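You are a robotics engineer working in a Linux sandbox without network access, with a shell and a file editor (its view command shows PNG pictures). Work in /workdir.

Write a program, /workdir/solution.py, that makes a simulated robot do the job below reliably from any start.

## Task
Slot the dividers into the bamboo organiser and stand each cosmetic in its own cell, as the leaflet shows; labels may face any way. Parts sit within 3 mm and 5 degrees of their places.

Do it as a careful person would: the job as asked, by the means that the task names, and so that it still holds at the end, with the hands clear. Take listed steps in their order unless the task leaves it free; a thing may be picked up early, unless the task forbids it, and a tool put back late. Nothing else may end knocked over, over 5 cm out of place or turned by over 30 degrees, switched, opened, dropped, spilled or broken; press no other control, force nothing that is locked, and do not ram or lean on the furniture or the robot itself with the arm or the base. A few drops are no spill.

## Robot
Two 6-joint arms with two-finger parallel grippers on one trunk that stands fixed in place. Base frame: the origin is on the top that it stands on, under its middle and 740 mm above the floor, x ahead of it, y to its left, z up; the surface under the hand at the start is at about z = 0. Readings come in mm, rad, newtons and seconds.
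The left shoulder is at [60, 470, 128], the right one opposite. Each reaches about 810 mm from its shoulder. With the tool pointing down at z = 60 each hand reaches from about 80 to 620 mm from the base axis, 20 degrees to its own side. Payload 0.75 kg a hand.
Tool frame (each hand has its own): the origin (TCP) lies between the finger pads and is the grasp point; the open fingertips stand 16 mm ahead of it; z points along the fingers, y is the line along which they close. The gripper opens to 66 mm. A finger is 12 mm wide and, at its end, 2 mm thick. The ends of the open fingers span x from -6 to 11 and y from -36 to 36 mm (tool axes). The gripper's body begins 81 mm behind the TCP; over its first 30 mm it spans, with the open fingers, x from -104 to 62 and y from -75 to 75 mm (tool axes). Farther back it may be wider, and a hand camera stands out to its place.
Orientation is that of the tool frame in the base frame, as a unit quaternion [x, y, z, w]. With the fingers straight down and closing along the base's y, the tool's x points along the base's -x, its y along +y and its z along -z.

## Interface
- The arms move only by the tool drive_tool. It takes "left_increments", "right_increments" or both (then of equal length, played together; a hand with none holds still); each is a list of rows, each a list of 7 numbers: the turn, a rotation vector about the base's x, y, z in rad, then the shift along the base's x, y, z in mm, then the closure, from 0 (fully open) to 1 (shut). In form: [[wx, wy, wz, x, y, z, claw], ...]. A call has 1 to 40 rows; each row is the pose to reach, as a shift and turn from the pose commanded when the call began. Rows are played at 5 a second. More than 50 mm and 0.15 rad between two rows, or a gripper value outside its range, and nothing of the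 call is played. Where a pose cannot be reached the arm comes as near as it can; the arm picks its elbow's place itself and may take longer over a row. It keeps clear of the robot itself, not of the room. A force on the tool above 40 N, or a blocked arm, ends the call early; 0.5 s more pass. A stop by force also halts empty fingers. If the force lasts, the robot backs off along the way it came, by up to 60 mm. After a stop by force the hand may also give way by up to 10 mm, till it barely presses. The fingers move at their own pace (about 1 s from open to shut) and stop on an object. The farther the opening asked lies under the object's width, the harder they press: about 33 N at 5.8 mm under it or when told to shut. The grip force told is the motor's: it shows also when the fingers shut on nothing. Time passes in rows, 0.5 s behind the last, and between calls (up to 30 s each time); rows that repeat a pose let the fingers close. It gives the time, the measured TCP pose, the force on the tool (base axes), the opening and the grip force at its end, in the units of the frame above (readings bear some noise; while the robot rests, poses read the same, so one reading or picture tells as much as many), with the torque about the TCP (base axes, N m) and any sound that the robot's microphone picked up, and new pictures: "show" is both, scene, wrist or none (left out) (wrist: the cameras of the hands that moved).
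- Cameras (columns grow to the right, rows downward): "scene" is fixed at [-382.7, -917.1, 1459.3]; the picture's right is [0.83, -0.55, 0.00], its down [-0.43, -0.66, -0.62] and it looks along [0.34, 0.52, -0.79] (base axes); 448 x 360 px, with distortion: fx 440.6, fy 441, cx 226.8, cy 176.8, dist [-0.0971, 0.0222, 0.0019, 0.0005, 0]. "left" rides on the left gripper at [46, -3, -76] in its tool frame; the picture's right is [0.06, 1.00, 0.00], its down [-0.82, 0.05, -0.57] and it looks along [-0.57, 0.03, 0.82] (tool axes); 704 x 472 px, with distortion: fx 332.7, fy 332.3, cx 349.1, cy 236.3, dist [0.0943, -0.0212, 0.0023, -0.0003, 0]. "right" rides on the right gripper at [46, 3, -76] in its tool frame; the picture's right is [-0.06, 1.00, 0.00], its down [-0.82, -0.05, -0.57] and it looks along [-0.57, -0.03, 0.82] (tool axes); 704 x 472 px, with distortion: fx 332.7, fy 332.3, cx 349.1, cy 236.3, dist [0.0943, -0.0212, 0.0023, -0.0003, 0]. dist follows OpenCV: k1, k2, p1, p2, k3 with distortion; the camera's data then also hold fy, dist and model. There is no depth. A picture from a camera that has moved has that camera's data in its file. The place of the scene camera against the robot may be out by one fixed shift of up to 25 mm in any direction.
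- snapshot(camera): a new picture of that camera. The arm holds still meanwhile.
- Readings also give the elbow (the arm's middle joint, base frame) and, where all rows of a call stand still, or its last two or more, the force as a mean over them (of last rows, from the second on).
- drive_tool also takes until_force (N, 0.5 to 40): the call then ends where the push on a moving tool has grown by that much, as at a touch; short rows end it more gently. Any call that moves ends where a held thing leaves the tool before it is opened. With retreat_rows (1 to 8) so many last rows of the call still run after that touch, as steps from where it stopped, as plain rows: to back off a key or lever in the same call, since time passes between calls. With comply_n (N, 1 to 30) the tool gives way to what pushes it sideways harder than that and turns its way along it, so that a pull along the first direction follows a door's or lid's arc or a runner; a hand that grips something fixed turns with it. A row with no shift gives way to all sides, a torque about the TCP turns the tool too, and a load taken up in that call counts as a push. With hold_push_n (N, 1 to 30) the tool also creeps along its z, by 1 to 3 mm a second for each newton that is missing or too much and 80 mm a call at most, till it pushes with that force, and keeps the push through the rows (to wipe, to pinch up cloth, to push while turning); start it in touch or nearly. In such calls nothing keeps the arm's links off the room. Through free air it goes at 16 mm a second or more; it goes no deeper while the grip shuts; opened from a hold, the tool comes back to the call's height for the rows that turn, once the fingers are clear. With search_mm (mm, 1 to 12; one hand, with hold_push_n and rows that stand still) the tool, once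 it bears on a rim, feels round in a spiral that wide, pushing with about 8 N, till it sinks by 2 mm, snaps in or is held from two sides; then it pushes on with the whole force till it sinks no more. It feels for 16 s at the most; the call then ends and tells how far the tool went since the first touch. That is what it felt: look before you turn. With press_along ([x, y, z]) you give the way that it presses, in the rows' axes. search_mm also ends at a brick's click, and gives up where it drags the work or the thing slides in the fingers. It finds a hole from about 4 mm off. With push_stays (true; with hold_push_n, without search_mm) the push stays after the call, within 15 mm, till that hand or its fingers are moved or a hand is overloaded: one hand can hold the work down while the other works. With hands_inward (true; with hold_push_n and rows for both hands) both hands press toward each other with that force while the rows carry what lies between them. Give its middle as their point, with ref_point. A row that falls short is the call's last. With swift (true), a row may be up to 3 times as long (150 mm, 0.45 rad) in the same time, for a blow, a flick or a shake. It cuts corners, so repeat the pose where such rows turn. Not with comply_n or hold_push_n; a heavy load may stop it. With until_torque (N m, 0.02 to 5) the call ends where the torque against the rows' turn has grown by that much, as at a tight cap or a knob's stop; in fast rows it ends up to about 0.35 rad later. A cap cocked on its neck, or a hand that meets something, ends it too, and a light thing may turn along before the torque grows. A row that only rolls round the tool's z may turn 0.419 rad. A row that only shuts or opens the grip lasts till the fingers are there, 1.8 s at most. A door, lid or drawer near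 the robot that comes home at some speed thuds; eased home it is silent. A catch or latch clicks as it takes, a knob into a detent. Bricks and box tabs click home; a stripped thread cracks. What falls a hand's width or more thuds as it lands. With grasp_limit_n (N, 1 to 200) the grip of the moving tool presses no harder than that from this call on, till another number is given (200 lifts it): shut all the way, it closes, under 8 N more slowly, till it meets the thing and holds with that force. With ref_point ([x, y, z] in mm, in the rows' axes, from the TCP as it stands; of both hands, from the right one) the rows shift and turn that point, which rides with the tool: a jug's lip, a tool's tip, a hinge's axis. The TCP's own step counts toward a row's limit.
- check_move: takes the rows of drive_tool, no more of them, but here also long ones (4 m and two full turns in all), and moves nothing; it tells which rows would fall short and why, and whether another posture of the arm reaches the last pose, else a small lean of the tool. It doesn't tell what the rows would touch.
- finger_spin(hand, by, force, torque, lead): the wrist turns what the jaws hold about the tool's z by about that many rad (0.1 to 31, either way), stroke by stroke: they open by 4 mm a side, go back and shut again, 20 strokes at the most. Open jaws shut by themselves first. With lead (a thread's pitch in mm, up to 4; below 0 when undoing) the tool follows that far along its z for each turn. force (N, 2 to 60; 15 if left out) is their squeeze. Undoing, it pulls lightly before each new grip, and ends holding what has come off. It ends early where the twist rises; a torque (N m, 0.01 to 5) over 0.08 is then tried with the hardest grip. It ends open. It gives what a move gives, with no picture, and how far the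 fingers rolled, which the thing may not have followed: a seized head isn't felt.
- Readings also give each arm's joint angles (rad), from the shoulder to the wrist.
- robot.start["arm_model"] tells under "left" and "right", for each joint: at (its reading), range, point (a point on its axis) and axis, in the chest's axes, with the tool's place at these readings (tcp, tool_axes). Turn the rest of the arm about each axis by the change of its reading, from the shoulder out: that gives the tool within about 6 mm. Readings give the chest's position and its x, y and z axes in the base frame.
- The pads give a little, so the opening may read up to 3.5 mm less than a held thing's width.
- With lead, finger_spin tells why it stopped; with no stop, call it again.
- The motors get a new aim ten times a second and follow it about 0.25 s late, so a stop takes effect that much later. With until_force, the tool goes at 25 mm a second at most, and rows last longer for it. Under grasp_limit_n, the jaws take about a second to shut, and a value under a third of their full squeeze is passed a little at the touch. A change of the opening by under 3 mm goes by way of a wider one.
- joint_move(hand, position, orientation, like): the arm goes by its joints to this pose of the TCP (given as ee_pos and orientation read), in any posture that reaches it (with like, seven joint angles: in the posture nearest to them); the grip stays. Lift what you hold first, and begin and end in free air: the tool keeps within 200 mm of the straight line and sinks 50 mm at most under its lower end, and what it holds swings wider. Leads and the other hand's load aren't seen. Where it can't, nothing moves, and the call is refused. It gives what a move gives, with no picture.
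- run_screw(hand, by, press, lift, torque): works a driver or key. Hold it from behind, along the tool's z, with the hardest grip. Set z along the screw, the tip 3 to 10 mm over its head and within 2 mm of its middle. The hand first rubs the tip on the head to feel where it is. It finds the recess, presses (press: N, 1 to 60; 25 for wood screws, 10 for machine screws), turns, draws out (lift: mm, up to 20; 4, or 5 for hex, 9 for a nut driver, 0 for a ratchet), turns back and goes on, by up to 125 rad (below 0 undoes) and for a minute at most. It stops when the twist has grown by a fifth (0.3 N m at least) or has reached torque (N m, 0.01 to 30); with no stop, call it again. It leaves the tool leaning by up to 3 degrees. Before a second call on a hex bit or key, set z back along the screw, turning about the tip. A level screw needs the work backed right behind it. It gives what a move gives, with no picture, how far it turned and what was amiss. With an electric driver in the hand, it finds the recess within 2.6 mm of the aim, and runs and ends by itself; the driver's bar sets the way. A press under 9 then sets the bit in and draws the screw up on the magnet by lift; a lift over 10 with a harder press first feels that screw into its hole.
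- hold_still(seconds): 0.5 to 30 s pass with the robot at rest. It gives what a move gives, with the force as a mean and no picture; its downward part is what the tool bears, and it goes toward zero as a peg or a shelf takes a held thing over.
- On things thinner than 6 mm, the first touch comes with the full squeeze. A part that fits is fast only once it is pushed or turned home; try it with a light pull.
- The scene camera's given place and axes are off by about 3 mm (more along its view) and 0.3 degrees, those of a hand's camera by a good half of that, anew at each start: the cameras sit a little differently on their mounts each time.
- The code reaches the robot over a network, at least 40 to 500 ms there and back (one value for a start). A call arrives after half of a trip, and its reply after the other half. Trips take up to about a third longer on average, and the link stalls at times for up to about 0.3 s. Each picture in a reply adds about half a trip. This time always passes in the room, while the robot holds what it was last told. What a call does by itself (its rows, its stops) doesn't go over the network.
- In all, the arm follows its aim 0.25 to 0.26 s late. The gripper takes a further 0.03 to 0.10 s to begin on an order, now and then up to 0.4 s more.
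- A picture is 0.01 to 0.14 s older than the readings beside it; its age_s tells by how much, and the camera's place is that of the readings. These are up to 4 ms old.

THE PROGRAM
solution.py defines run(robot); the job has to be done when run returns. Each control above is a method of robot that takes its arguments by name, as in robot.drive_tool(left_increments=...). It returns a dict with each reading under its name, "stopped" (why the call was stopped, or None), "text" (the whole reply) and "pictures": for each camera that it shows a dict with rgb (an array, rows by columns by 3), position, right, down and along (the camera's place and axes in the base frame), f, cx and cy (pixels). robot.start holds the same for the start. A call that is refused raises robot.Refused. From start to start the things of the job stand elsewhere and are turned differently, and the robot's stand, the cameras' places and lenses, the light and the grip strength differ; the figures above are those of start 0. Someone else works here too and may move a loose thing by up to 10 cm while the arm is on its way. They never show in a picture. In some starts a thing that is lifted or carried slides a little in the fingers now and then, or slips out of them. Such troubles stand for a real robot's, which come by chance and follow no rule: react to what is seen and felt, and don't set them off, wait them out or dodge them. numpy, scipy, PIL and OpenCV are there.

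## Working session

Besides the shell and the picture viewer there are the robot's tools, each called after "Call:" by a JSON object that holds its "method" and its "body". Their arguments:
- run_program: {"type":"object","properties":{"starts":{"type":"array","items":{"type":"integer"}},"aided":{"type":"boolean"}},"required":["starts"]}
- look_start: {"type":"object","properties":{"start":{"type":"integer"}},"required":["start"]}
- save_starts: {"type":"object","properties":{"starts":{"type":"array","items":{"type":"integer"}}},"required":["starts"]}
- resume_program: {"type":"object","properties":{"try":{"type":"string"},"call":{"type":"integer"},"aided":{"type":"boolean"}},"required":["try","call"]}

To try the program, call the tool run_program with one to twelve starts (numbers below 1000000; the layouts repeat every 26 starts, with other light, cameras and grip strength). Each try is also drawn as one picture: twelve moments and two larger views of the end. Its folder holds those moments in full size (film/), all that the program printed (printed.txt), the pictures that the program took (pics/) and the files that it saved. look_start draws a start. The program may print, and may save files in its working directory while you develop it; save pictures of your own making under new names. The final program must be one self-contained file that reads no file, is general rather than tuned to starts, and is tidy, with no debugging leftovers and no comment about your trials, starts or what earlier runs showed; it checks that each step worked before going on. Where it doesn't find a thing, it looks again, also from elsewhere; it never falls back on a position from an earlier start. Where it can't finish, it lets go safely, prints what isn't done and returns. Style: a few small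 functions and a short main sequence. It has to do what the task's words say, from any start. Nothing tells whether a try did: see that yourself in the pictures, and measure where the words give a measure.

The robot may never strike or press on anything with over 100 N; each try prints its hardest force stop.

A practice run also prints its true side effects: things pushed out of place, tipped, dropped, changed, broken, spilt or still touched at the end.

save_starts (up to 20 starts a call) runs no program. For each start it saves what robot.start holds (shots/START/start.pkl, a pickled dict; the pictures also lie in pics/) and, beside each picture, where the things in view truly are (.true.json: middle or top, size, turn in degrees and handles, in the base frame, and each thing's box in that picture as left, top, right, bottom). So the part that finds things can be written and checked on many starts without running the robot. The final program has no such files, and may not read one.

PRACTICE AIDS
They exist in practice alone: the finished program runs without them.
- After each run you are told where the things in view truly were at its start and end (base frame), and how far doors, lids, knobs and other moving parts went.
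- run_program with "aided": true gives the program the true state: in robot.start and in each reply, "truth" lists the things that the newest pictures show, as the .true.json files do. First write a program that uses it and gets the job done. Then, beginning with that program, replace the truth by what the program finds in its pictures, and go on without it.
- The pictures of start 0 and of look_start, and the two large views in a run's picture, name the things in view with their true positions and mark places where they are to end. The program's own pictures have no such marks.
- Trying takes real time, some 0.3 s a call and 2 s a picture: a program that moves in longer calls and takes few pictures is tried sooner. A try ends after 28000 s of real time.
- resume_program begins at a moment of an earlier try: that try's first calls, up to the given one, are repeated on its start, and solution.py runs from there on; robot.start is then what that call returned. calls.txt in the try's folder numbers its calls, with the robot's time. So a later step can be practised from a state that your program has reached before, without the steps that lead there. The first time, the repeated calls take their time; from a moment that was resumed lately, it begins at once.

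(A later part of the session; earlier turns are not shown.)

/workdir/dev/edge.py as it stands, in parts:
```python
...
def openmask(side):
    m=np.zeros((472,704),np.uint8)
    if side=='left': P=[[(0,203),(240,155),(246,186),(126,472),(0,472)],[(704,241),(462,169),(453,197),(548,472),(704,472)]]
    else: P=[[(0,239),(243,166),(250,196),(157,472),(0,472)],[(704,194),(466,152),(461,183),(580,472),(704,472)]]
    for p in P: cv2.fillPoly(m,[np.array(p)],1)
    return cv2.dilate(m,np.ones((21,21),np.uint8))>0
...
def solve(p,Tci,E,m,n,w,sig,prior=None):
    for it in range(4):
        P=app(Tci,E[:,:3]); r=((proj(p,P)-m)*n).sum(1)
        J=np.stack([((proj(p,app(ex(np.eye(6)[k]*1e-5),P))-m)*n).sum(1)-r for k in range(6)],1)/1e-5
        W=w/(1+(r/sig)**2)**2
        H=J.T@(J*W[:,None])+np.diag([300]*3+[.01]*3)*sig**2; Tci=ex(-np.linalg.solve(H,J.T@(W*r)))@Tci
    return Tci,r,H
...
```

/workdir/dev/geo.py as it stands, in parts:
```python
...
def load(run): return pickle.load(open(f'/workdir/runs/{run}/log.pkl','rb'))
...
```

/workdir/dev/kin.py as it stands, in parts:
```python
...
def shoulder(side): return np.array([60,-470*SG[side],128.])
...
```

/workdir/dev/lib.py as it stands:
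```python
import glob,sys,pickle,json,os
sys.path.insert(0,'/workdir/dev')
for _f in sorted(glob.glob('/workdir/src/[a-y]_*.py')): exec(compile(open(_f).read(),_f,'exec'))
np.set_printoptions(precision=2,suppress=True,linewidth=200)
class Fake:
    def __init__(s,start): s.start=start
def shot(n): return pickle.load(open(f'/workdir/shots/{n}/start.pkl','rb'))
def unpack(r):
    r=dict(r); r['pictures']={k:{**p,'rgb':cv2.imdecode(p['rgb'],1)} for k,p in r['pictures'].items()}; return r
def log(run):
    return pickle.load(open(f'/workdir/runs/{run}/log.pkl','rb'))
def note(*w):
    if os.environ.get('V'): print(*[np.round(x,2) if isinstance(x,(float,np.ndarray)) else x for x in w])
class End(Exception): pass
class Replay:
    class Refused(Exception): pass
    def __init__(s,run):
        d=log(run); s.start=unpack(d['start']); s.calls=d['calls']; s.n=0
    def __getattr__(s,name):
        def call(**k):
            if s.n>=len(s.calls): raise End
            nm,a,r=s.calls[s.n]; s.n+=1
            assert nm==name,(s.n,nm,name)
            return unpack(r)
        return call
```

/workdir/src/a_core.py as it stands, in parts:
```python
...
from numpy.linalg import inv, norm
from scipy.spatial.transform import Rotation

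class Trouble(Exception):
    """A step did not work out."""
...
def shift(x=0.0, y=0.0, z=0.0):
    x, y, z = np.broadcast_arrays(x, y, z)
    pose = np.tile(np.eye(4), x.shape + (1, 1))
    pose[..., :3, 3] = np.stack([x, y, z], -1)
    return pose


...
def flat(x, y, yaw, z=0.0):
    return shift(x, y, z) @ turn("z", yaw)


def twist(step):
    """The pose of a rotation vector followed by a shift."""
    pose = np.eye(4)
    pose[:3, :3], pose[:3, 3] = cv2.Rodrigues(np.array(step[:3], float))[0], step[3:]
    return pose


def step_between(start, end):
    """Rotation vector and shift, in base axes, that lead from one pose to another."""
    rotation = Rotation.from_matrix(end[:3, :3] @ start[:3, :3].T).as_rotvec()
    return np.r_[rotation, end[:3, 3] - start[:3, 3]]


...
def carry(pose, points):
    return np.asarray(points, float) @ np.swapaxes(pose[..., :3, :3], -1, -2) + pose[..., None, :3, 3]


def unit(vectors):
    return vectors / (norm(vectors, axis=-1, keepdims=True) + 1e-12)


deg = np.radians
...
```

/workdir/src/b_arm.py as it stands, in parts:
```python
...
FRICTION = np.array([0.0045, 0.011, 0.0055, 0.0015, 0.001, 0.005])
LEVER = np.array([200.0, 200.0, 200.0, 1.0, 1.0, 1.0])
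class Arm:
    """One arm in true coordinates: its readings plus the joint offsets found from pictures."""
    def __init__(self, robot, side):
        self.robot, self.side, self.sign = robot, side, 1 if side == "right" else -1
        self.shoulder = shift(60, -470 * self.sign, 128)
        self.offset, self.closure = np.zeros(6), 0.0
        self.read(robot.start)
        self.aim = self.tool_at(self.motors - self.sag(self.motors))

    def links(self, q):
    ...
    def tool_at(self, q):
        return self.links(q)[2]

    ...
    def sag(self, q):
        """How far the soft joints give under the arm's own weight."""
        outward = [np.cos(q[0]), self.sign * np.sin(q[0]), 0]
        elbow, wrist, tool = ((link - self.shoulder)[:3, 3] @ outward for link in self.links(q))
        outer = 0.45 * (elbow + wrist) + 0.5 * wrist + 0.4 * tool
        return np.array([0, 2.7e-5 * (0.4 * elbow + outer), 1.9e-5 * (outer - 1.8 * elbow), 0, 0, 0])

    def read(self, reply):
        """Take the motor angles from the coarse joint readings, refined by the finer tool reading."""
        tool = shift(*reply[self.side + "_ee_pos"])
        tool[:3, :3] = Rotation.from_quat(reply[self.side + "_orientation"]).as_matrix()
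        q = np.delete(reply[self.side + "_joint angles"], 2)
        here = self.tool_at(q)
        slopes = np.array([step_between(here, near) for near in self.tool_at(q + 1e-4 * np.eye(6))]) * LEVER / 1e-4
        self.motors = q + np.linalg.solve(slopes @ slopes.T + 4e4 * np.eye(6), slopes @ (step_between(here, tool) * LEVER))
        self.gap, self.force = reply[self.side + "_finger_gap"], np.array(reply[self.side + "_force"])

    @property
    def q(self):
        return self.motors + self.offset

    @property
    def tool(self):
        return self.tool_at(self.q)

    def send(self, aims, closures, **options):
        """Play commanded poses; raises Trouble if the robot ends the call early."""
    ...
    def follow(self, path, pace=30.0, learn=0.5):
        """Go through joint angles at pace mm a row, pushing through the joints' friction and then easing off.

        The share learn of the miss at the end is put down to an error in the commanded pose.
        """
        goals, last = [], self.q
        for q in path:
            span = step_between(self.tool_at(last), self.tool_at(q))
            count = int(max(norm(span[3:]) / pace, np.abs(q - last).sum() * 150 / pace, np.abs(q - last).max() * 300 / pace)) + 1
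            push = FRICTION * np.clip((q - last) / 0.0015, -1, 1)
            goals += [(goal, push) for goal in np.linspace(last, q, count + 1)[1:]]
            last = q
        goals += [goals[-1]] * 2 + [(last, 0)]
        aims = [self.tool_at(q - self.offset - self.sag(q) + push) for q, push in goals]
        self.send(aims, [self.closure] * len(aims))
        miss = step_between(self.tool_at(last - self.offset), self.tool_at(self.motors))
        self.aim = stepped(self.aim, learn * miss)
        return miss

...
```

```bash
cd /workdir/dev; python - <<'E'
from lib import *
d=log('008_start0')
for nm,a,r in d['calls'][:8]:
    if nm=='snapshot': p=r['pictures']['left']; print([list(map(float,p[k])) for k in('position','right','down','along')],p['age_s'],r['clock'] if 'clock' in r else r.keys())
    else: print(r['clock'],r['left_ee_pos'],r['left_orientation'])
for n in range(0,6): print([{k:(list(map(float,v)) if k=='dist' else v) for k,v in shot(n)['pictures'][s].items() if k in('f','fy','cx','cy','dist')} for s in('left','right')])
E
```

```text
3.0 [343.8, 81.9, 250.7] [0.003, 1.0, 0.009, -0.007]
6.0 [130.3, 138.9, 258.2] [0.258, 0.962, 0.022, -0.083]
[[100.1, 152.5, 340.7], [0.4473, 0.8944, 0.0089], [0.8078, -0.4082, 0.4252], [0.384, -0.183, -0.9051]] 0.088 dict_keys(['stopped', 'text', 'taken', 'pictures'])
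9.6 [151.1, 90.2, 226.2] [0.792, 0.61, 0.004, -0.002]
[[159.8, 134.8, 302.3], [0.9803, -0.1974, 0.0015], [-0.1631, -0.8061, 0.5689], [-0.111, -0.5579, -0.8224]] 0.077 dict_keys(['stopped', 'text', 'taken', 'pictures'])
13.7 [120.5, 183.5, 228.6] [0.131, 0.991, -0.001, 0.0]
[[74.5, 192.5, 304.6], [0.2024, 0.9793, -0.0029], [0.8013, -0.1639, 0.5754], [0.563, -0.1187, -0.8178]] 0.092 dict_keys(['stopped', 'text', 'taken', 'pictures'])
17.1 [180.8, 148.5, 244.8] [-0.462, 0.887, 0.005, -0.001]
[{'f': 332.7, 'cx': 349.1, 'cy': 236.3, 'fy': 332.3, 'dist': [0.0943, -0.0212, 0.0023, -0.0003, 0.0]}, {'f': 332.7, 'cx': 349.1, 'cy': 236.3, 'fy': 332.3, 'dist': [0.0943, -0.0212, 0.0023, -0.0003, 0.0]}]
[{'f': 332.7, 'cx': 349.1, 'cy': 236.3, 'fy': 332.3, 'dist': [0.0943, -0.0212, 0.0023, -0.0003, 0.0]}, {'f': 332.7, 'cx': 349.1, 'cy': 236.3, 'fy': 332.3, 'dist': [0.0943, -0.0212, 0.0023, -0.0003, 0.0]}]
[{'f': 332.7, 'cx': 349.1, 'cy': 236.3, 'fy': 332.3, 'dist': [0.0943, -0.0212, 0.0023, -0.0003, 0.0]}, {'f': 332.7, 'cx': 349.1, 'cy': 236.3, 'fy': 332.3, 'dist': [0.0943, -0.0212, 0.0023, -0.0003, 0.0]}]
[{'f': 332.7, 'cx': 349.1, 'cy': 236.3, 'fy': 332.3, 'dist': [0.0943, -0.0212, 0.0023, -0.0003, 0.0]}, {'f': 332.7, 'cx': 349.1, 'cy': 236.3, 'fy': 332.3, 'dist': [0.0943, -0.0212, 0.0023, -0.0003, 0.0]}]
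[{'f': 332.7, 'cx': 349.1, 'cy': 236.3, 'fy': 332.3, 'dist': [0.0943, -0.0212, 0.0023, -0.0003, 0.0]}, {'f': 332.7, 'cx': 349.1, 'cy': 236.3, 'fy': 332.3, 'dist': [0.0943, -0.0212, 0.0023, -0.0003, 0.0]}]
[{'f': 332.7, 'cx': 349.1, 'cy': 236.3, 'fy': 332.3, 'dist': [0.0943, -0.0212, 0.0023, -0.0003, 0.0]}, {'f': 332.7, 'cx': 349.1, 'cy': 236.3, 'fy': 332.3, 'dist': [0.0943, -0.0212, 0.0023, -0.0003, 0.0]}]
```

```bash
cd /workdir; python - <<'E'
s=open('src/a_core.py').read()
a=s.index('def twist'); b=s.index('def step_between')
s=s[:a]+'''def twist(step):
    """The pose of a rotation vector followed by a shift."""
    step = np.asarray(step, float)
    pose = shift(*np.moveaxis(step[..., 3:], -1, 0))
    pose[..., :3, :3] = Rotation.from_rotvec(step[..., :3].reshape(-1, 3)).as_matrix().reshape(step.shape[:-1] + (3, 3))
    return pose


'''+s[b:]
open('src/a_core.py','w').write(s)
s=open('src/b_arm.py').read()
s=s.replace('''        self.read(robot.start)
        self.aim =''','''        self.read(robot.start)
        self.mount, self.mount_error = inv(self.tool) @ camera_pose(robot.start["pictures"][side]), np.zeros(6)
        self.aim =''')
a=s.index('    def read(self'); b=s.index('    @property')
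s=s[:a]+'''    def read(self, reply):
        tool = shift(*reply[self.side + "_ee_pos"])
        tool[:3, :3] = Rotation.from_quat(reply[self.side + "_orientation"]).as_matrix()
        self.motors = np.delete(reply[self.side + "_joint angles"], 2)
        self.refine(tool)
        self.gap, self.force = reply[self.side + "_finger_gap"], np.array(reply[self.side + "_force"])

    def refine(self, tool):
        """Correct the coarse motor angles by a finer reading of the tool's pose."""
        here = self.tool_at(self.motors)
        slopes = np.array([step_between(here, near) for near in self.tool_at(self.motors + 1e-4 * np.eye(6))]) * LEVER / 1e-4
        self.motors = self.motors + np.linalg.solve(slopes @ slopes.T + 1e4 * np.eye(6), slopes @ (step_between(here, tool) * LEVER))

    def look(self):
        picture = self.robot.snapshot(camera=self.side)["pictures"][self.side]
        self.refine(camera_pose(picture) @ inv(self.mount))
        return View(self, picture)

'''+s[b:]
a=s.index('        goals, last = [], self.q'); b=s.index('        aims = [self.tool_at(q - self.offset')
s=s[:a]+'''        corners = np.vstack([self.q, path])
        fine = np.vstack([corners[:1], *(np.linspace(a, b, 11)[1:] for a, b in zip(corners, corners[1:]))])
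        travel = norm(np.diff(self.tool_at(fine)[:, :3, 3], axis=0), axis=1)
        length = np.r_[0, np.cumsum(np.maximum(travel, 220 * norm(np.diff(fine, axis=0), axis=1)) + 1e-9)]
        stops = np.linspace(0, length[-1], int(length[-1] / pace) + 2)
        way = np.stack([np.interp(stops, length, angles) for angles in fine.T], 1)
        goals = list(zip(way[1:], FRICTION * np.clip(np.diff(way, axis=0) / 0.001, -1, 1)))
        last = way[-1]
        goals += [goals[-1]] * 2 + [(last, 0)]
'''+s[b:]
open('src/b_arm.py','w').write(s)
E
cat > src/c_vision.py <<'E'
# ---------------------------------------------------------------- pictures

WOBBLE = np.array([1.0, 1.0, 1.0, 1.0, 1.0, 1.0]) * 0.001
FINGER = [(-30, 6, -30), (0, 1, 15), (11, 0, 16), (24, 40, -50), (24, 200, -50), (-30, 200, -50)]


def camera_pose(picture):
    pose = shift(*picture["position"])
    pose[:3, :3] = Rotation.from_matrix(np.transpose([picture[axis] for axis in ("right", "down", "along")])).as_matrix()
    return pose


class View:
    """A picture from a hand's camera, with the arm's state when it was taken."""

    def __init__(self, arm, picture):
        self.arm, self.motors, self.gap, self.wobble = arm, arm.motors, arm.gap, np.zeros(6)
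        self.mount = inv(arm.tool_at(arm.motors)) @ camera_pose(picture)
        self.rgb, self.dist = np.asarray(picture["rgb"], np.float32), picture["dist"]
        self.focus, self.centre = np.array([picture["f"], picture["fy"]]), np.array([picture["cx"], picture["cy"]])
        from edge import openmask
        self.free = (~openmask(arm.side)).astype(np.uint8)
        self.free[:4] = self.free[-4:] = self.free[:, :4] = self.free[:, -4:] = 0

    def camera_for(self, offset, mount_error):
        return self.arm.tool_at(self.motors + offset) @ self.mount @ twist(mount_error)

    @property
    def camera(self):
        return self.camera_for(self.arm.offset + self.wobble, self.arm.mount_error)

    def pixels(self, points):
        """Project points of the camera's frame; those far outside its view land far outside the picture."""
        depth = np.maximum(points[..., 2], 0.6 * np.hypot(points[..., 0], points[..., 1]) + 1e-3)
        x, y = points[..., 0] / depth, points[..., 1] / depth
        (k1, k2, p1, p2), r = self.dist[:4], x * x + y * y
        gain = 1 + k1 * r + k2 * r * r + 2 * (p1 * y + p2 * x)
        return np.stack([x * gain + p2 * r, y * gain + p1 * r], -1) * self.focus + self.centre

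    def project(self, points):
        return self.pixels(carry(inv(self.camera), points))


def sample(image, pixels):
    """Interpolated values of an image at any array of pixels; zero outside it."""
    count = pixels.size // 2
    grid = np.resize(pixels.astype(np.float32), (count // 1024 + 1, 1024, 2))
    values = cv2.remap(image, grid, None, cv2.INTER_LINEAR)
    return values.reshape(-1, *image.shape[2:])[:count].reshape(pixels.shape[:-1] + image.shape[2:])


# ---------------------------------------------------------------- fitting outlines
# An outline is a list of marks; a mark is three points: on the edge, a little along it, a little inside.

def edge(start, end, inward, step=5.0):
    start, end = np.array(start, float), np.array(end, float)
    count = int(norm(end - start) / step) + 1
    points = start + (end - start) * ((np.arange(count) + 0.5) / count)[:, None]
    return np.stack([points, points + 0.1 * unit(end - start), points + 0.1 * np.array(inward)], 1)


def rectangle(half_x, half_y, z, sense=1, step=5.0):
    return np.vstack([edge((k * half_x, -half_y, z), (k * half_x, half_y, z), (-k * sense, 0, 0), step) for k in (-1, 1)]
                     + [edge((-half_x, k * half_y, z), (half_x, k * half_y, z), (0, -k * sense, 0), step) for k in (-1, 1)])


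def placed(pose, outline):
    return carry(pose, outline.reshape(-1, 3)).reshape(pose.shape[:-2] + outline.shape)


def woodiness(colours):
    return colours @ np.array([1.0, 0.0, -0.5], np.float32)


def any_change(colours):
    return norm(colours, axis=-1) * 0.7


def find_edges(view, marks, reach, contrast):
    """Normals of the projected marks, how far along them the nearest strong edge lies, and how much it counts."""
    at, ahead, inside = np.moveaxis(view.pixels(marks), 1, 0)
    along = unit(ahead - at)
    normal = along[:, ::-1] * [-1, 1]
    normal *= np.sign(((inside - at) * normal).sum(1))[:, None]
    steps = np.arange(-reach - 1, reach + 1.1, 0.5)
    strip = at[:, None, None] + steps[:, None, None] * normal[:, None, None] + np.arange(-2, 3)[:, None] * along[:, None, None]
    profile = sample(view.rgb, strip).mean(2)
    rise, steps = contrast(profile[:, 4:] - profile[:, :-4]), steps[2:-2]
    peak = np.argmax(rise * np.exp(-0.5 * (steps / reach) ** 2), 1)
    inner = np.clip(peak, 1, len(steps) - 2)
    before, top, after = (rise[np.arange(len(at)), inner + k] for k in (-1, 0, 1))
    miss = steps[inner] + 0.25 * np.clip((before - after) / np.minimum(before - 2 * top + after, -1e-6), -2, 2)
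    shown = sample(view.free, at) > 0
    return normal, miss, np.clip((top - 5) / 20, 0, 1) * (peak == inner) * shown, shown


def fit_edges(sights, prior, spread, reaches, contrast, start=None):
    """Fit parameters to the edges in pictures, looking ever nearer. Returns them, their doubt and the share of edges met.

    A sight is (view, outline, used, hidden): outline maps stacks of the used parameters to marks in the camera's frame.
    """
    spread = np.asarray(spread, float)
    state = np.zeros(len(prior)) if start is None else (start - prior) / spread
    for reach in reaches:
        slopes, misses, weights, counts = [], [], [], []
        for view, outline, used, hidden in sights:
            marks = outline((prior + state * spread)[used] + np.eye(len(used) + 1, len(used), -1) * 1e-3 * spread[used])
            normal, miss, weight, shown = find_edges(view, marks[0], reach, contrast)
            shown &= ~hidden
            at = view.pixels(marks[:, shown, 0])
            slope = np.zeros((shown.sum(), len(prior)))
            slope[:, used] = ((at[1:] - at[0]) * normal[shown]).sum(-1).T * 1e3
            slopes.append(slope), misses.append(miss[shown]), weights.append(weight[shown])
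        slope, miss, weight = map(np.concatenate, (slopes, misses, weights))
        step, noise = np.zeros(len(prior)), 0.25 * reach + 0.3
        for width in (2, 1.4, 1, 1):
            trust = weight / (1 + ((miss - slope @ step) / (width * noise)) ** 2) ** 2 / noise ** 2
            firmness = slope.T @ (slope * trust[:, None]) + np.eye(len(prior))
            step = np.linalg.solve(firmness, slope.T @ (trust * miss) - state)
        state = state + step
    met = (weight > 0.15) & (np.abs(miss - slope @ step) < 1.2)
    shares = [part.sum() / (len(part) + 5) for part in np.split(met, np.cumsum([len(m) for m in misses])[:-1])]
    return prior + state * spread, np.sqrt(np.diag(inv(firmness))) * spread, np.array(shares)
E
cat > src/d_kit.py <<'E'
# ---------------------------------------------------------------- the organiser and the calibration

FELT, FLOOR, RIM, PITCH = 8.0, 16.0, 48.0, 44.0
TRAY_OUTLINE = np.vstack([rectangle(72, 94, RIM), rectangle(64, 86, RIM, -1)])
BOARD_OUTLINE = np.vstack([rectangle(144.6, 364.8, 7.8, 1, 8), rectangle(139.8, 360, 7.8, -1, 8)])


def spot_tray(view):
    """Search a picture for the organiser's rim; returns its rough pose in the camera's frame."""
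    across = np.arange(-300, 300, 2.0)
    grid = np.stack(np.broadcast_arrays(across, across[:, None], RIM), -1)
    x, y = np.abs(np.meshgrid(np.arange(-80, 81, 2.0), np.arange(-102, 103, 2.0)))
    depth = np.maximum(x - 68, y - 90)
    template = ((np.abs(depth) <= 4) - 0.5 * (np.abs(depth) <= 10)).astype(np.float32)
    wood, best = woodiness(view.rgb) * view.free, (-np.inf, None)
    for plane in flat(320, 0, deg(np.arange(-15, 16, 3.0))[:, None], np.arange(-30, 31, 10.0)).reshape(-1, 4, 4):
        rectified = sample(wood, view.project(carry(plane, grid)))
        _, score, _, (column, row) = cv2.minMaxLoc(cv2.matchTemplate(rectified, template, cv2.TM_CCORR))
        if score > best[0]:
            best = score, plane @ shift(across[column] + 80, across[row] + 102)
    return inv(view.camera) @ best[1]


def lock_on(view):
    """The organiser's pose in the camera's frame, or None if the picture does not show it."""
    rough = spot_tray(view) @ shift(z=RIM)
    sight = view, lambda p: placed(rough @ twist(p) @ shift(z=-RIM), TRAY_OUTLINE), np.arange(6), np.False_
    step, _, share = fit_edges([sight], np.zeros(6), [0.06] * 3 + [10] * 3, (10, 7, 5, 3, 2), woodiness)
    note("lock", view.arm.side, step, share)
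    return rough @ twist(step) @ shift(z=-RIM) if share[0] > 0.6 else None


def calibrate(arms, views):
    """Find both arms' joint offsets and camera mounts with the poses of the organiser and its board."""
    prior = np.r_[np.zeros(24), 320, 0, 0, 20, 0, 0, np.zeros(6 * len(views))]
    spread = np.r_[np.tile(np.r_[0.03, 0.01, 0.01, 0.05, 0.05, 0.05, [0.004] * 3, [2.5] * 3], 2),
                   200, 200, 0.2, 3, 3, 0.01, np.tile(WOBBLE, len(views))]

    def sight(k, view):
        def outline(p):
            tray = inv(view.camera_for(p[:, :6] + p[:, 18:], p[:, 6:12])) @ flat(*p[:, 12:15].T)
            return np.concatenate([placed(tray, TRAY_OUTLINE), placed(tray @ flat(*p[:, 15:18].T), BOARD_OUTLINE)], 1)
        return view, outline, np.r_[12 * arms.index(view.arm) + np.arange(12), 24:30, 30 + 6 * k + np.arange(6)], np.False_

    sights, locks = [sight(k, view) for k, view in enumerate(views)], []
    for arm in arms:
        tries = ((each, lock_on(each[0])) for each in sights if each[0].arm is arm)
        locks += [next(((each, pose) for each, pose in tries if pose is not None), None)]
    if None in locks:
        raise Trouble("the organiser is not to be seen")

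    def mismatch(state):
        p = prior + np.r_[state, np.zeros(6 * len(views))] * spread
        gaps = [outline(p[None, used])[0, :len(TRAY_OUTLINE):20, 0] - placed(pose, TRAY_OUTLINE)[::20, 0] for (_, outline, used, _), pose in locks]
        return np.r_[np.ravel(gaps), state]

    start = prior + np.r_[least_squares(mismatch, np.zeros(30)).x, np.zeros(6 * len(views))] * spread
    found, doubt, shares = fit_edges(sights, prior, spread, (14, 10, 7, 5, 3, 2, 2), woodiness, start)
    note("calibration", np.degrees(found[[0, 1, 2, 3, 4, 5, 12, 13, 14, 15, 16, 17]]), found[[9, 10, 11, 21, 22, 23]], found[24:30], shares)
    for k, arm in enumerate(arms):
        arm.offset, arm.mount_error = found[12 * k:12 * k + 6], found[12 * k + 6:12 * k + 12]
    for view, wobble in zip(views, found[30:].reshape(-1, 6)):
        view.wobble = wobble
    return flat(*found[24:27]), flat(*found[24:27]) @ flat(*found[27:30])
E
sed -i 's/^from scipy.spatial.transform import Rotation/from scipy.optimize import least_squares\nfrom scipy.spatial.transform import Rotation/' src/a_core.py
cat >> dev/lib.py <<'E'
RUNS=['008_start0','008_start17']+['009_start%d'%n for n in (1,2,4,6,10,11,14,15,19,20,21,23)]
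def survey_views(run,allv=False):
    d=log(run); F=Fake(unpack(d['start'])); arms=[Arm(F,s) for s in('left','right')]; views=[]
    for nm,a,r in d['calls']:
        if nm=='snapshot':
            A=arms[a['camera']=='right']; F.snapshot=lambda camera,r=r:unpack(r); views.append(A.look())
        else:
            for A in arms: A.read(r)
    if run.startswith('008') and not allv: views=views[:7]+views[13:22]
    return arms,views
def truth(n):
    out={}
    for m in (n%26,n%26+26):
      for f in glob.glob(f'/workdir/shots/{m}/pics/*.true.json'):
        if m!=n%26 and n<26: continue
        for t in json.load(open(f))['things']:
            if 'divider' in t['name']: out.setdefault('dividers',set()).add(tuple(t['centre']))
            else: out[t['name']]=t
    return out
E
cd dev; cat > t16.py <<'E'
from lib import *
import time
res={}
for run in RUNS:
    arms,views=survey_views(run); t=time.time(); tray,board=calibrate(arms,views)
    W=np.array([v.wobble for v in views])*1e3
    print(run,'%.1fs'%(time.time()-t),tray[:2,3],'%.2f'%np.degrees(tray[1,0]),(inv(tray)@board)[:2,3],W.std(0),*[np.degrees(a.offset).round(1) for a in arms],*[np.r_[np.degrees(a.mount_error[:3]),a.mount_error[3:]].round(1) for a in arms])
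    res[run]=(tray,board,[(a.offset,a.mount_error) for a in arms],[v.wobble for v in views])
pickle.dump(res,open('calib.pkl','wb'))
E
python t16.py | tr -s ' '
```

```text
008_start0 2.5s [294.18 16.37] -0.07 [19.89 -0.21] [0.33 0.56 0.46 0.58 0.67 0.49] [ 0.4 0.1 -0.2 -0.6 -0.4 -0.1] [ 0.9 0.2 0.1 -2.9 -0. -3. ] [-0.3 -0.2 -0.1 -0.1 0.2 -5.1] [ 0.1 0.1 0. -1. 2.3 -5.5]
008_start17 2.2s [342.96 18.57] -0.18 [19.59 -0.49] [0.41 1.15 1.09 0.64 0.79 0.59] [ 0.8 0.1 0.2 -1.6 -0.2 2.6] [ 0.2 0.6 -0.1 -0.5 1.2 -0.3] [-0.1 -0. -0.1 1.7 0.1 -1.1] [-0.2 -0. -0. 1.6 2.2 -6. ]
009_start1 2.0s [340.33 21.17] 0.50 [19.88 -0.34] [0.58 0.64 0.46 1.04 0.84 0.57] [-1.5 -0.3 0.2 2.1 2.5 1.3] [-0.2 -0.1 -0. 1.6 0.4 -2.1] [-0.1 0. 0. -0.8 -1.4 -3.4] [ 0. 0. -0. 0.8 -0.6 -1.7]
009_start2 1.9s [350.15 14.87] -0.42 [19.82 -0.3 ] [0.22 0.7 0.45 0.68 0.69 0.34] [ 0.6 0.2 0. -0.1 -3. 0.4] [ 0.8 0.2 -0.1 -3.6 -0.3 0.1] [-0.1 -0. -0. -0.2 1.7 -0.8] [ 0.1 0.1 0. 1.2 1.7 -5.5]
009_start4 2.1s [300.92 70.66] 0.43 [19.75 -0.55] [0.37 0.62 0.42 0.57 0.54 0.4 ] [ 0.2 0.4 -0.3 -1.7 -0.7 -4.8] [ 0.8 0.3 -0.4 -0.9 -2.7 -0. ] [-0.1 -0.1 -0. 0.7 0.4 -2.5] [-0.2 -0. -0. 1.1 0.1 -0.9]
009_start6 2.1s [294.54 71.97] 0.34 [19.73 -0.57] [0.36 0.58 0.53 0.5 0.59 0.48] [ 0.5 0.1 0.3 -2.1 0.2 -2.1] [-0. -0. 0.1 1.4 -1. 1.8] [-0.1 -0. 0. -1.5 -0. -0.5] [-0.2 0. 0.1 -0.6 2.8 -5.4]
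009_start10 2.5s [294.54 66.9 ] -0.09 [19.95 -0.07] [0.74 0.81 0.8 1.12 0.82 0.74] [-1. -0.6 -0.2 2.6 0.4 -0.6] [-0.5 -0. 0.1 0.8 0.5 -5.3] [-0.1 -0. -0. 1.5 -0.3 1.4] [-0. 0.1 0.1 -1.4 -0. -3.8]
009_start11 2.3s [349. 16.05] -0.38 [19.47 -0.47] [0.47 1.17 0.77 1.05 0.64 0.5 ] [ 1. 0.7 -0.3 -1.6 -1.5 -0.1] [ 1.5 0.5 -0.1 -4.5 -0.6 5. ] [ 0. -0. -0. 1.1 -0.9 -5.2] [-0. 0.1 0.1 2.2 3. -3. ]
009_start14 2.0s [340.11 73.27] 0.60 [19.63 -0.66] [0.41 0.79 0.83 0.67 0.83 0.59] [ 0.6 0.3 -0.3 -3.3 2.5 2. ] [ 0.6 0.1 0.4 0.7 -0.8 0.2] [ 0.1 -0. -0. 0.1 0.2 -0.7] [-0.3 -0. -0. 0.5 0.3 -6.8]
009_start15 2.2s [346.66 18.37] -0.30 [19.83 -0.2 ] [0.61 0.96 0.93 0.78 0.84 0.58] [ 0.3 0.1 0.3 -0.3 -0.8 -1.9] [-1.4 -0.3 0.1 3. 0.2 1.1] [-0.1 -0.1 -0.1 1.6 0.6 1.2] [ 0. 0.2 0.1 1.6 1.6 -3.9]
009_start19 1.8s [339.8 69.89] 0.12 [19.78 -0.39] [0.77 0.64 0.7 1. 0.82 0.54] [-0.1 -0.2 -0.1 -0.8 2.1 -0.1] [-1.3 -0.4 0.2 3.5 1.4 1.3] [-0.2 0.1 0.1 -2.5 -1.1 -2.2] [ 0. -0.1 -0.1 -0.8 0.9 0.7]
009_start20 2.0s [341.79 72.52] 0.24 [19.62 -0.44] [0.47 0.94 0.55 0.74 0.55 0.35] [ 1.4 0.4 0. -4.5 0.6 0.7] [ 0.7 0.2 0. -0.6 -0.1 -0.1] [0. 0. 0. 0.7 0.8 1.9] [ 0. 0.1 0.1 0.7 1.7 -0.2]
009_start21 1.9s [294.57 67.52] -0.53 [19.81 -0.49] [0.41 0.53 0.47 0.47 0.6 0.39] [ 0.8 -0.1 0.4 -0.8 -1.3 0. ] [-1.1 -0.1 0.2 1.5 1.4 0.7] [-0.3 0. 0. 0.2 -0.9 -0.6] [ 0.1 0.1 0. -0.4 0.3 1.9]
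009_start23 1.9s [295.06 22.38] 0.56 [19.62 -0.41] [0.28 1.14 0.7 0.54 0.78 0.57] [ 0.5 0.4 0.1 -3.1 1. 0.3] [ 0.6 0.3 -0.1 0.5 -1.4 -4.3] [-0.2 -0.1 -0.1 -0.4 0.1 -2.2] [ 0. 0. -0. 0.7 2.2 -3.3]
```

```bash
cd /workdir/dev; cat >> lib.py <<'E'
def calibrated(run,allv=False):
    arms,views=survey_views(run,allv); tray,board,A,W=pickle.load(open('/workdir/dev/calib.pkl','rb'))[run]
    for a,(o,m) in zip(arms,A): a.offset,a.mount_error=o,m
    if not allv:
        for v,w in zip(views,W): v.wobble=w
    return arms,views,tray,board
E
cat > t17.py <<'E'
from lib import *
data={}
for run in RUNS:
    arms,views,tray,board=calibrated(run); out=[]
    for v in views:
        C=v.camera; O=np.vstack([placed(tray,TRAY_OUTLINE),placed(board,BOARD_OUTLINE)]); ids=np.r_[np.zeros(len(TRAY_OUTLINE)),np.ones(len(BOARD_OUTLINE))]
        n,miss,w,shown=find_edges(v,placed(inv(C),O),2,woodiness); ok=(w>.3)&(abs(miss)<1.2)
        at=v.pixels(placed(inv(C),O)[:,0])+n*miss[:,None]
        out.append(dict(side=v.arm.side,motors=v.motors,mount=v.mount,idx=np.nonzero(ok)[0][::2],at=at[ok][::2],n=n[ok][::2],w=w[ok][::2]))
    data[run]=out
v.rgb=v.free=None; v.arm.robot=None
pickle.dump(data,open('edges.pkl','wb'))
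E
python t17.py; cat > t18.py <<'E'
from lib import *
data=pickle.load(open('edges.pkl','rb')); cal=pickle.load(open('calib.pkl','rb'))
arms,views=survey_views(RUNS[2]); V=views[0]; A={a.side:a for a in arms}
NT=len(TRAY_OUTLINE); OUT=np.vstack([TRAY_OUTLINE,BOARD_OUTLINE])
# per run: 2*(6 off,6 mount,6 base,3 flex) + tray3 + board3 + geo 8
def cams(p,e,wob):
    k=21*(e['side']=='right'); a=A[e['side']]; q=e['motors']; s=a.sag(q)
    q=q+p[...,k:k+6]+wob+p[...,k+18,None]*s*[0,1,0,0,0,0]+p[...,k+19,None]*s*[0,0,1,0,0,0]
    return a.shoulder@twist(p[...,k+12:k+18])@inv(a.shoulder)@a.tool_at(q)@e['mount']@twist(p[...,k+6:k+12])
def resid(P,e):
    p,wob=P[:,:-6],P[:,-6:]; O=OUT[e['idx']]; pts=O[:,0]; inw=(O[:,2]-O[:,0])*10; isb=e['idx']>=NT; g=p[:,48:]
    outer=(inw*pts).sum(1)<0
    pts=pts+inw*(g[:,0,None]*(~isb&outer)+g[:,1,None]*(~isb&~outer)+g[:,2,None]*(isb&outer)+g[:,3,None]*(isb&~outer))[...,None]
    pts=pts+np.array([0,0,1.])*(g[:,4,None]*~isb+g[:,5,None]*isb)[...,None]
    T=flat(*p[:,42:45].T); C=inv(cams(p,e,wob))@T; B=C@flat(*p[:,45:48].T)
    c=np.where(isb[:,None],np.einsum('kij,knj->kni',B[:,:3,:3],pts)+B[:,None,:3,3],np.einsum('kij,knj->kni',C[:,:3,:3],pts)+C[:,None,:3,3])
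    px=(V.pixels(c)-V.centre)*(1+g[:,6,None,None])+V.centre
    return ((px-e['at'])*e['n']).sum(-1)*e['w']/.5
def solve(run,base,flex,geo,wob=.001):
    tray,board,AA,W=cal[run]; E=data[run]; rel=inv(tray)@board
    arm=np.r_[.03,.01,.01,.05,.05,.05,[.004]*3,[2.5]*3,base,[flex]*3]; sp=np.r_[arm,arm,200,200,.2,3,3,.01,geo,np.full(6*len(E),wob)]+1e-9
    prior=np.zeros(len(sp)); prior[42:46]=320,0,0,20
    x=np.r_[AA[0][0],AA[0][1],np.zeros(9),AA[1][0],AA[1][1],np.zeros(9),tray[:2,3],tray[1,0],rel[:2,3],rel[1,0],np.zeros(7),np.zeros(6*len(E))]
    for it in range(3):
        H=np.eye(len(x)); b=-(x-prior)/sp; chi=0
        for k,e in enumerate(E):
            u=np.r_[0:55,55+6*k+np.arange(6)]; r=resid(x[u]+np.eye(62,61,-1)*sp[u]*1e-3,e); J=(r[1:]-r[0]).T*1e3
            H[np.ix_(u,u)]+=J.T@J; b[u]-=J.T@r[0]; chi+=(r[0]**2).sum()
        ev=chi+(((x-prior)/sp)**2).sum()+np.linalg.slogdet(H)[1]
        x=x+np.linalg.solve(H,b)*sp
    return x,ev
z6=np.zeros(6); z7=np.zeros(7); G=np.r_[.3,.3,.5,.5,1,1,.003]
for name,cfg in dict(none=(z6,0,z7),geo=(z6,0,G),flex=(z6,.5,G),baserot=(np.r_[.01,.01,0,0,0,0],0,G),basepos=(np.r_[0,0,0,3,3,3],0,G),all=(np.r_[.01,.01,0,3,3,3],.5,G),all2=(np.r_[.01,.01,0,3,3,3],.5,G,.0005),all3=(np.r_[.01,.01,0,3,3,3],.5,G,.0002)).items():
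    R=[solve(r,*cfg) for r in RUNS]; X=np.array([r[0][:55] for r in R]); W=np.concatenate([r[0][55:].reshape(-1,6) for r in R])*1e3
    tr=X[:,42:44]-np.round((X[:,42:44]-[295,18])/50)*50-[295,18]
    print(name,'ev %.0f'%sum(r[1] for r in R),'wob',W.std(0),'tray',tr.std(0),'geo',X[:,48:].mean(0)*[1,1,1,1,1,1,100],X[:,48:].std(0)*[1,1,1,1,1,1,100])
    Y=np.vstack([X[:,:21],X[:,21:42]])*np.r_[[57.3]*9,[1]*3,[57.3]*3,[1]*6]; print('    mean',Y.mean(0).round(1)); print('    std ',Y.std(0).round(1))
E
python t18.py | tr -s ' '
```

```text
none ev 21264 wob [0.59 1.07 0.85 0.99 0.82 0.74] tray [3.48 2.74] geo [-0. 0. -0. -0. 0. -0. -0.] [0. 0. 0. 0. 0. 0. 0.]
 mean [ 0.2 0.1 -0. -0.6 0. -0.2 -0.1 0. 0. 0.4 0.4 -2.1 -0. -0. -0. -0. -0. 0. -0. -0. 0. ]
 std [0.8 0.3 0.2 2.2 1.4 2.2 0.1 0.1 0.1 1.2 1.1 2.5 0. 0. 0. 0. 0. 0. 0. 0. 0. ]
geo ev 15092 wob [0.45 0.88 0.68 0.78 0.64 0.48] tray [3.6 2.73] geo [-0.11 -0.05 0.2 -0.61 -0.71 -1.17 -0.03] [0.11 0.06 0.13 0.08 0.52 0.48 0.08]
 mean [ 0.2 0.1 0. -0.6 -0. -0.3 -0. 0. 0. 0.2 0.5 -0.5 0. -0. -0. 0. 0. 0. -0. -0. 0. ]
 std [0.8 0.3 0.2 2.2 1.4 2.2 0.1 0.1 0.1 1.2 0.9 2.3 0. 0. 0. 0. 0. 0. 0. 0. 0. ]
flex ev 15087 wob [0.46 0.75 0.58 0.78 0.62 0.49] tray [3.67 2.76] geo [-0.11 -0.05 0.2 -0.61 -0.71 -1.17 -0.04] [0.1 0.06 0.13 0.08 0.55 0.53 0.07]
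 mean [ 0.2 0.1 0. -0.6 -0. -0.3 -0. 0. 0. 0.2 0.5 -0.4 0. 0. -0. 0. 0. 0. -0.1 0. 0. ]
 std [0.8 0.5 0.2 2.2 1.4 2.2 0.1 0.1 0.1 1.2 0.9 2.2 0. 0. 0. 0. 0. 0. 0.2 0.1 0. ]
baserot ev 14778 wob [0.33 0.46 0.39 0.48 0.52 0.36] tray [3.52 2.68] geo [-0.09 -0.06 0.22 -0.63 -0.62 -1.1 -0.05] [0.1 0.06 0.14 0.1 0.37 0.37 0.09]
 mean [ 0.2 -0. -0. -0.5 -0. -0.3 -0. 0. 0. 0.2 0.5 -0.3 0.1 0. -0. -0. -0. 0. -0. 0. 0. ]
 std [0.7 0.3 0.2 2.1 1.3 2.2 0.1 0.1 0.1 1.1 0.9 2.3 0.2 0.3 0. 0. 0. 0. 0. 0. 0. ]
basepos ev 14865 wob [0.32 0.75 0.68 0.64 0.6 0.42] tray [3.71 2.73] geo [-0.1 -0.05 0.23 -0.64 0.02 -0.43 -0. ] [0.07 0.06 0.11 0.07 0.09 0.07 0.08]
 mean [ 0.2 0. 0.1 -0.6 -0.1 -0.3 -0. 0. 0. 0.2 0. 0.4 0. 0. -0. 0. -0. 1.8 -0. 0. 0. ]
 std [0.7 0.2 0.2 2.2 1.3 2.2 0.1 0.1 0.1 1.1 0.8 2. 0. 0. 0. 0.2 1.5 0.9 0. 0. 0. ]
all ev 14711 wob [0.25 0.33 0.22 0.3 0.44 0.29] tray [3.63 2.67] geo [-0.09 -0.07 0.24 -0.65 0.03 -0.43 -0.03] [0.07 0.06 0.08 0.05 0.09 0.08 0.08]
 mean [ 0.2 0. 0. -0.5 -0. -0.3 -0. 0. 0. 0.2 0. 0.5 0.1 0. -0. 0. -0. 1.8 -0. 0. 0. ]
 std [0.7 0.3 0.2 2.1 1.3 2.2 0.1 0.1 0.1 1.1 0.8 1.9 0.2 0.3 0. 0.2 1.3 0.9 0.1 0.1 0. ]
all2 ev 14303 wob [0.16 0.21 0.17 0.2 0.3 0.19] tray [3.64 2.64] geo [-0.08 -0.07 0.24 -0.65 0.03 -0.45 -0.03] [0.07 0.06 0.09 0.05 0.08 0.08 0.07]
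 mean [ 0.2 0. 0. -0.5 -0. -0.3 -0. 0. 0. 0.2 0. 0.6 0.1 0. -0. -0. 0. 1.9 -0. 0. 0. ]
 std [0.7 0.3 0.2 2.1 1.3 2.2 0.1 0.1 0.1 1.1 0.9 2.1 0.2 0.3 0. 0.2 1.3 1.1 0.1 0.1 0. ]
all3 ev 14318 wob [0.1 0.09 0.11 0.11 0.16 0.08] tray [3.65 2.64] geo [-0.08 -0.07 0.24 -0.65 0.04 -0.45 -0.05] [0.07 0.06 0.09 0.07 0.09 0.1 0.09]
 mean [ 0.2 0. 0. -0.5 -0. -0.3 -0. 0. 0. 0.2 0.1 0.5 0.1 0. -0. -0. 0. 1.8 -0. 0. 0. ]
 std [0.6 0.3 0.2 2.1 1.3 2.2 0.1 0.1 0.1 1.1 1. 2.2 0.2 0.3 0. 0.2 1.3 1.4 0.1 0.2 0. ]
```

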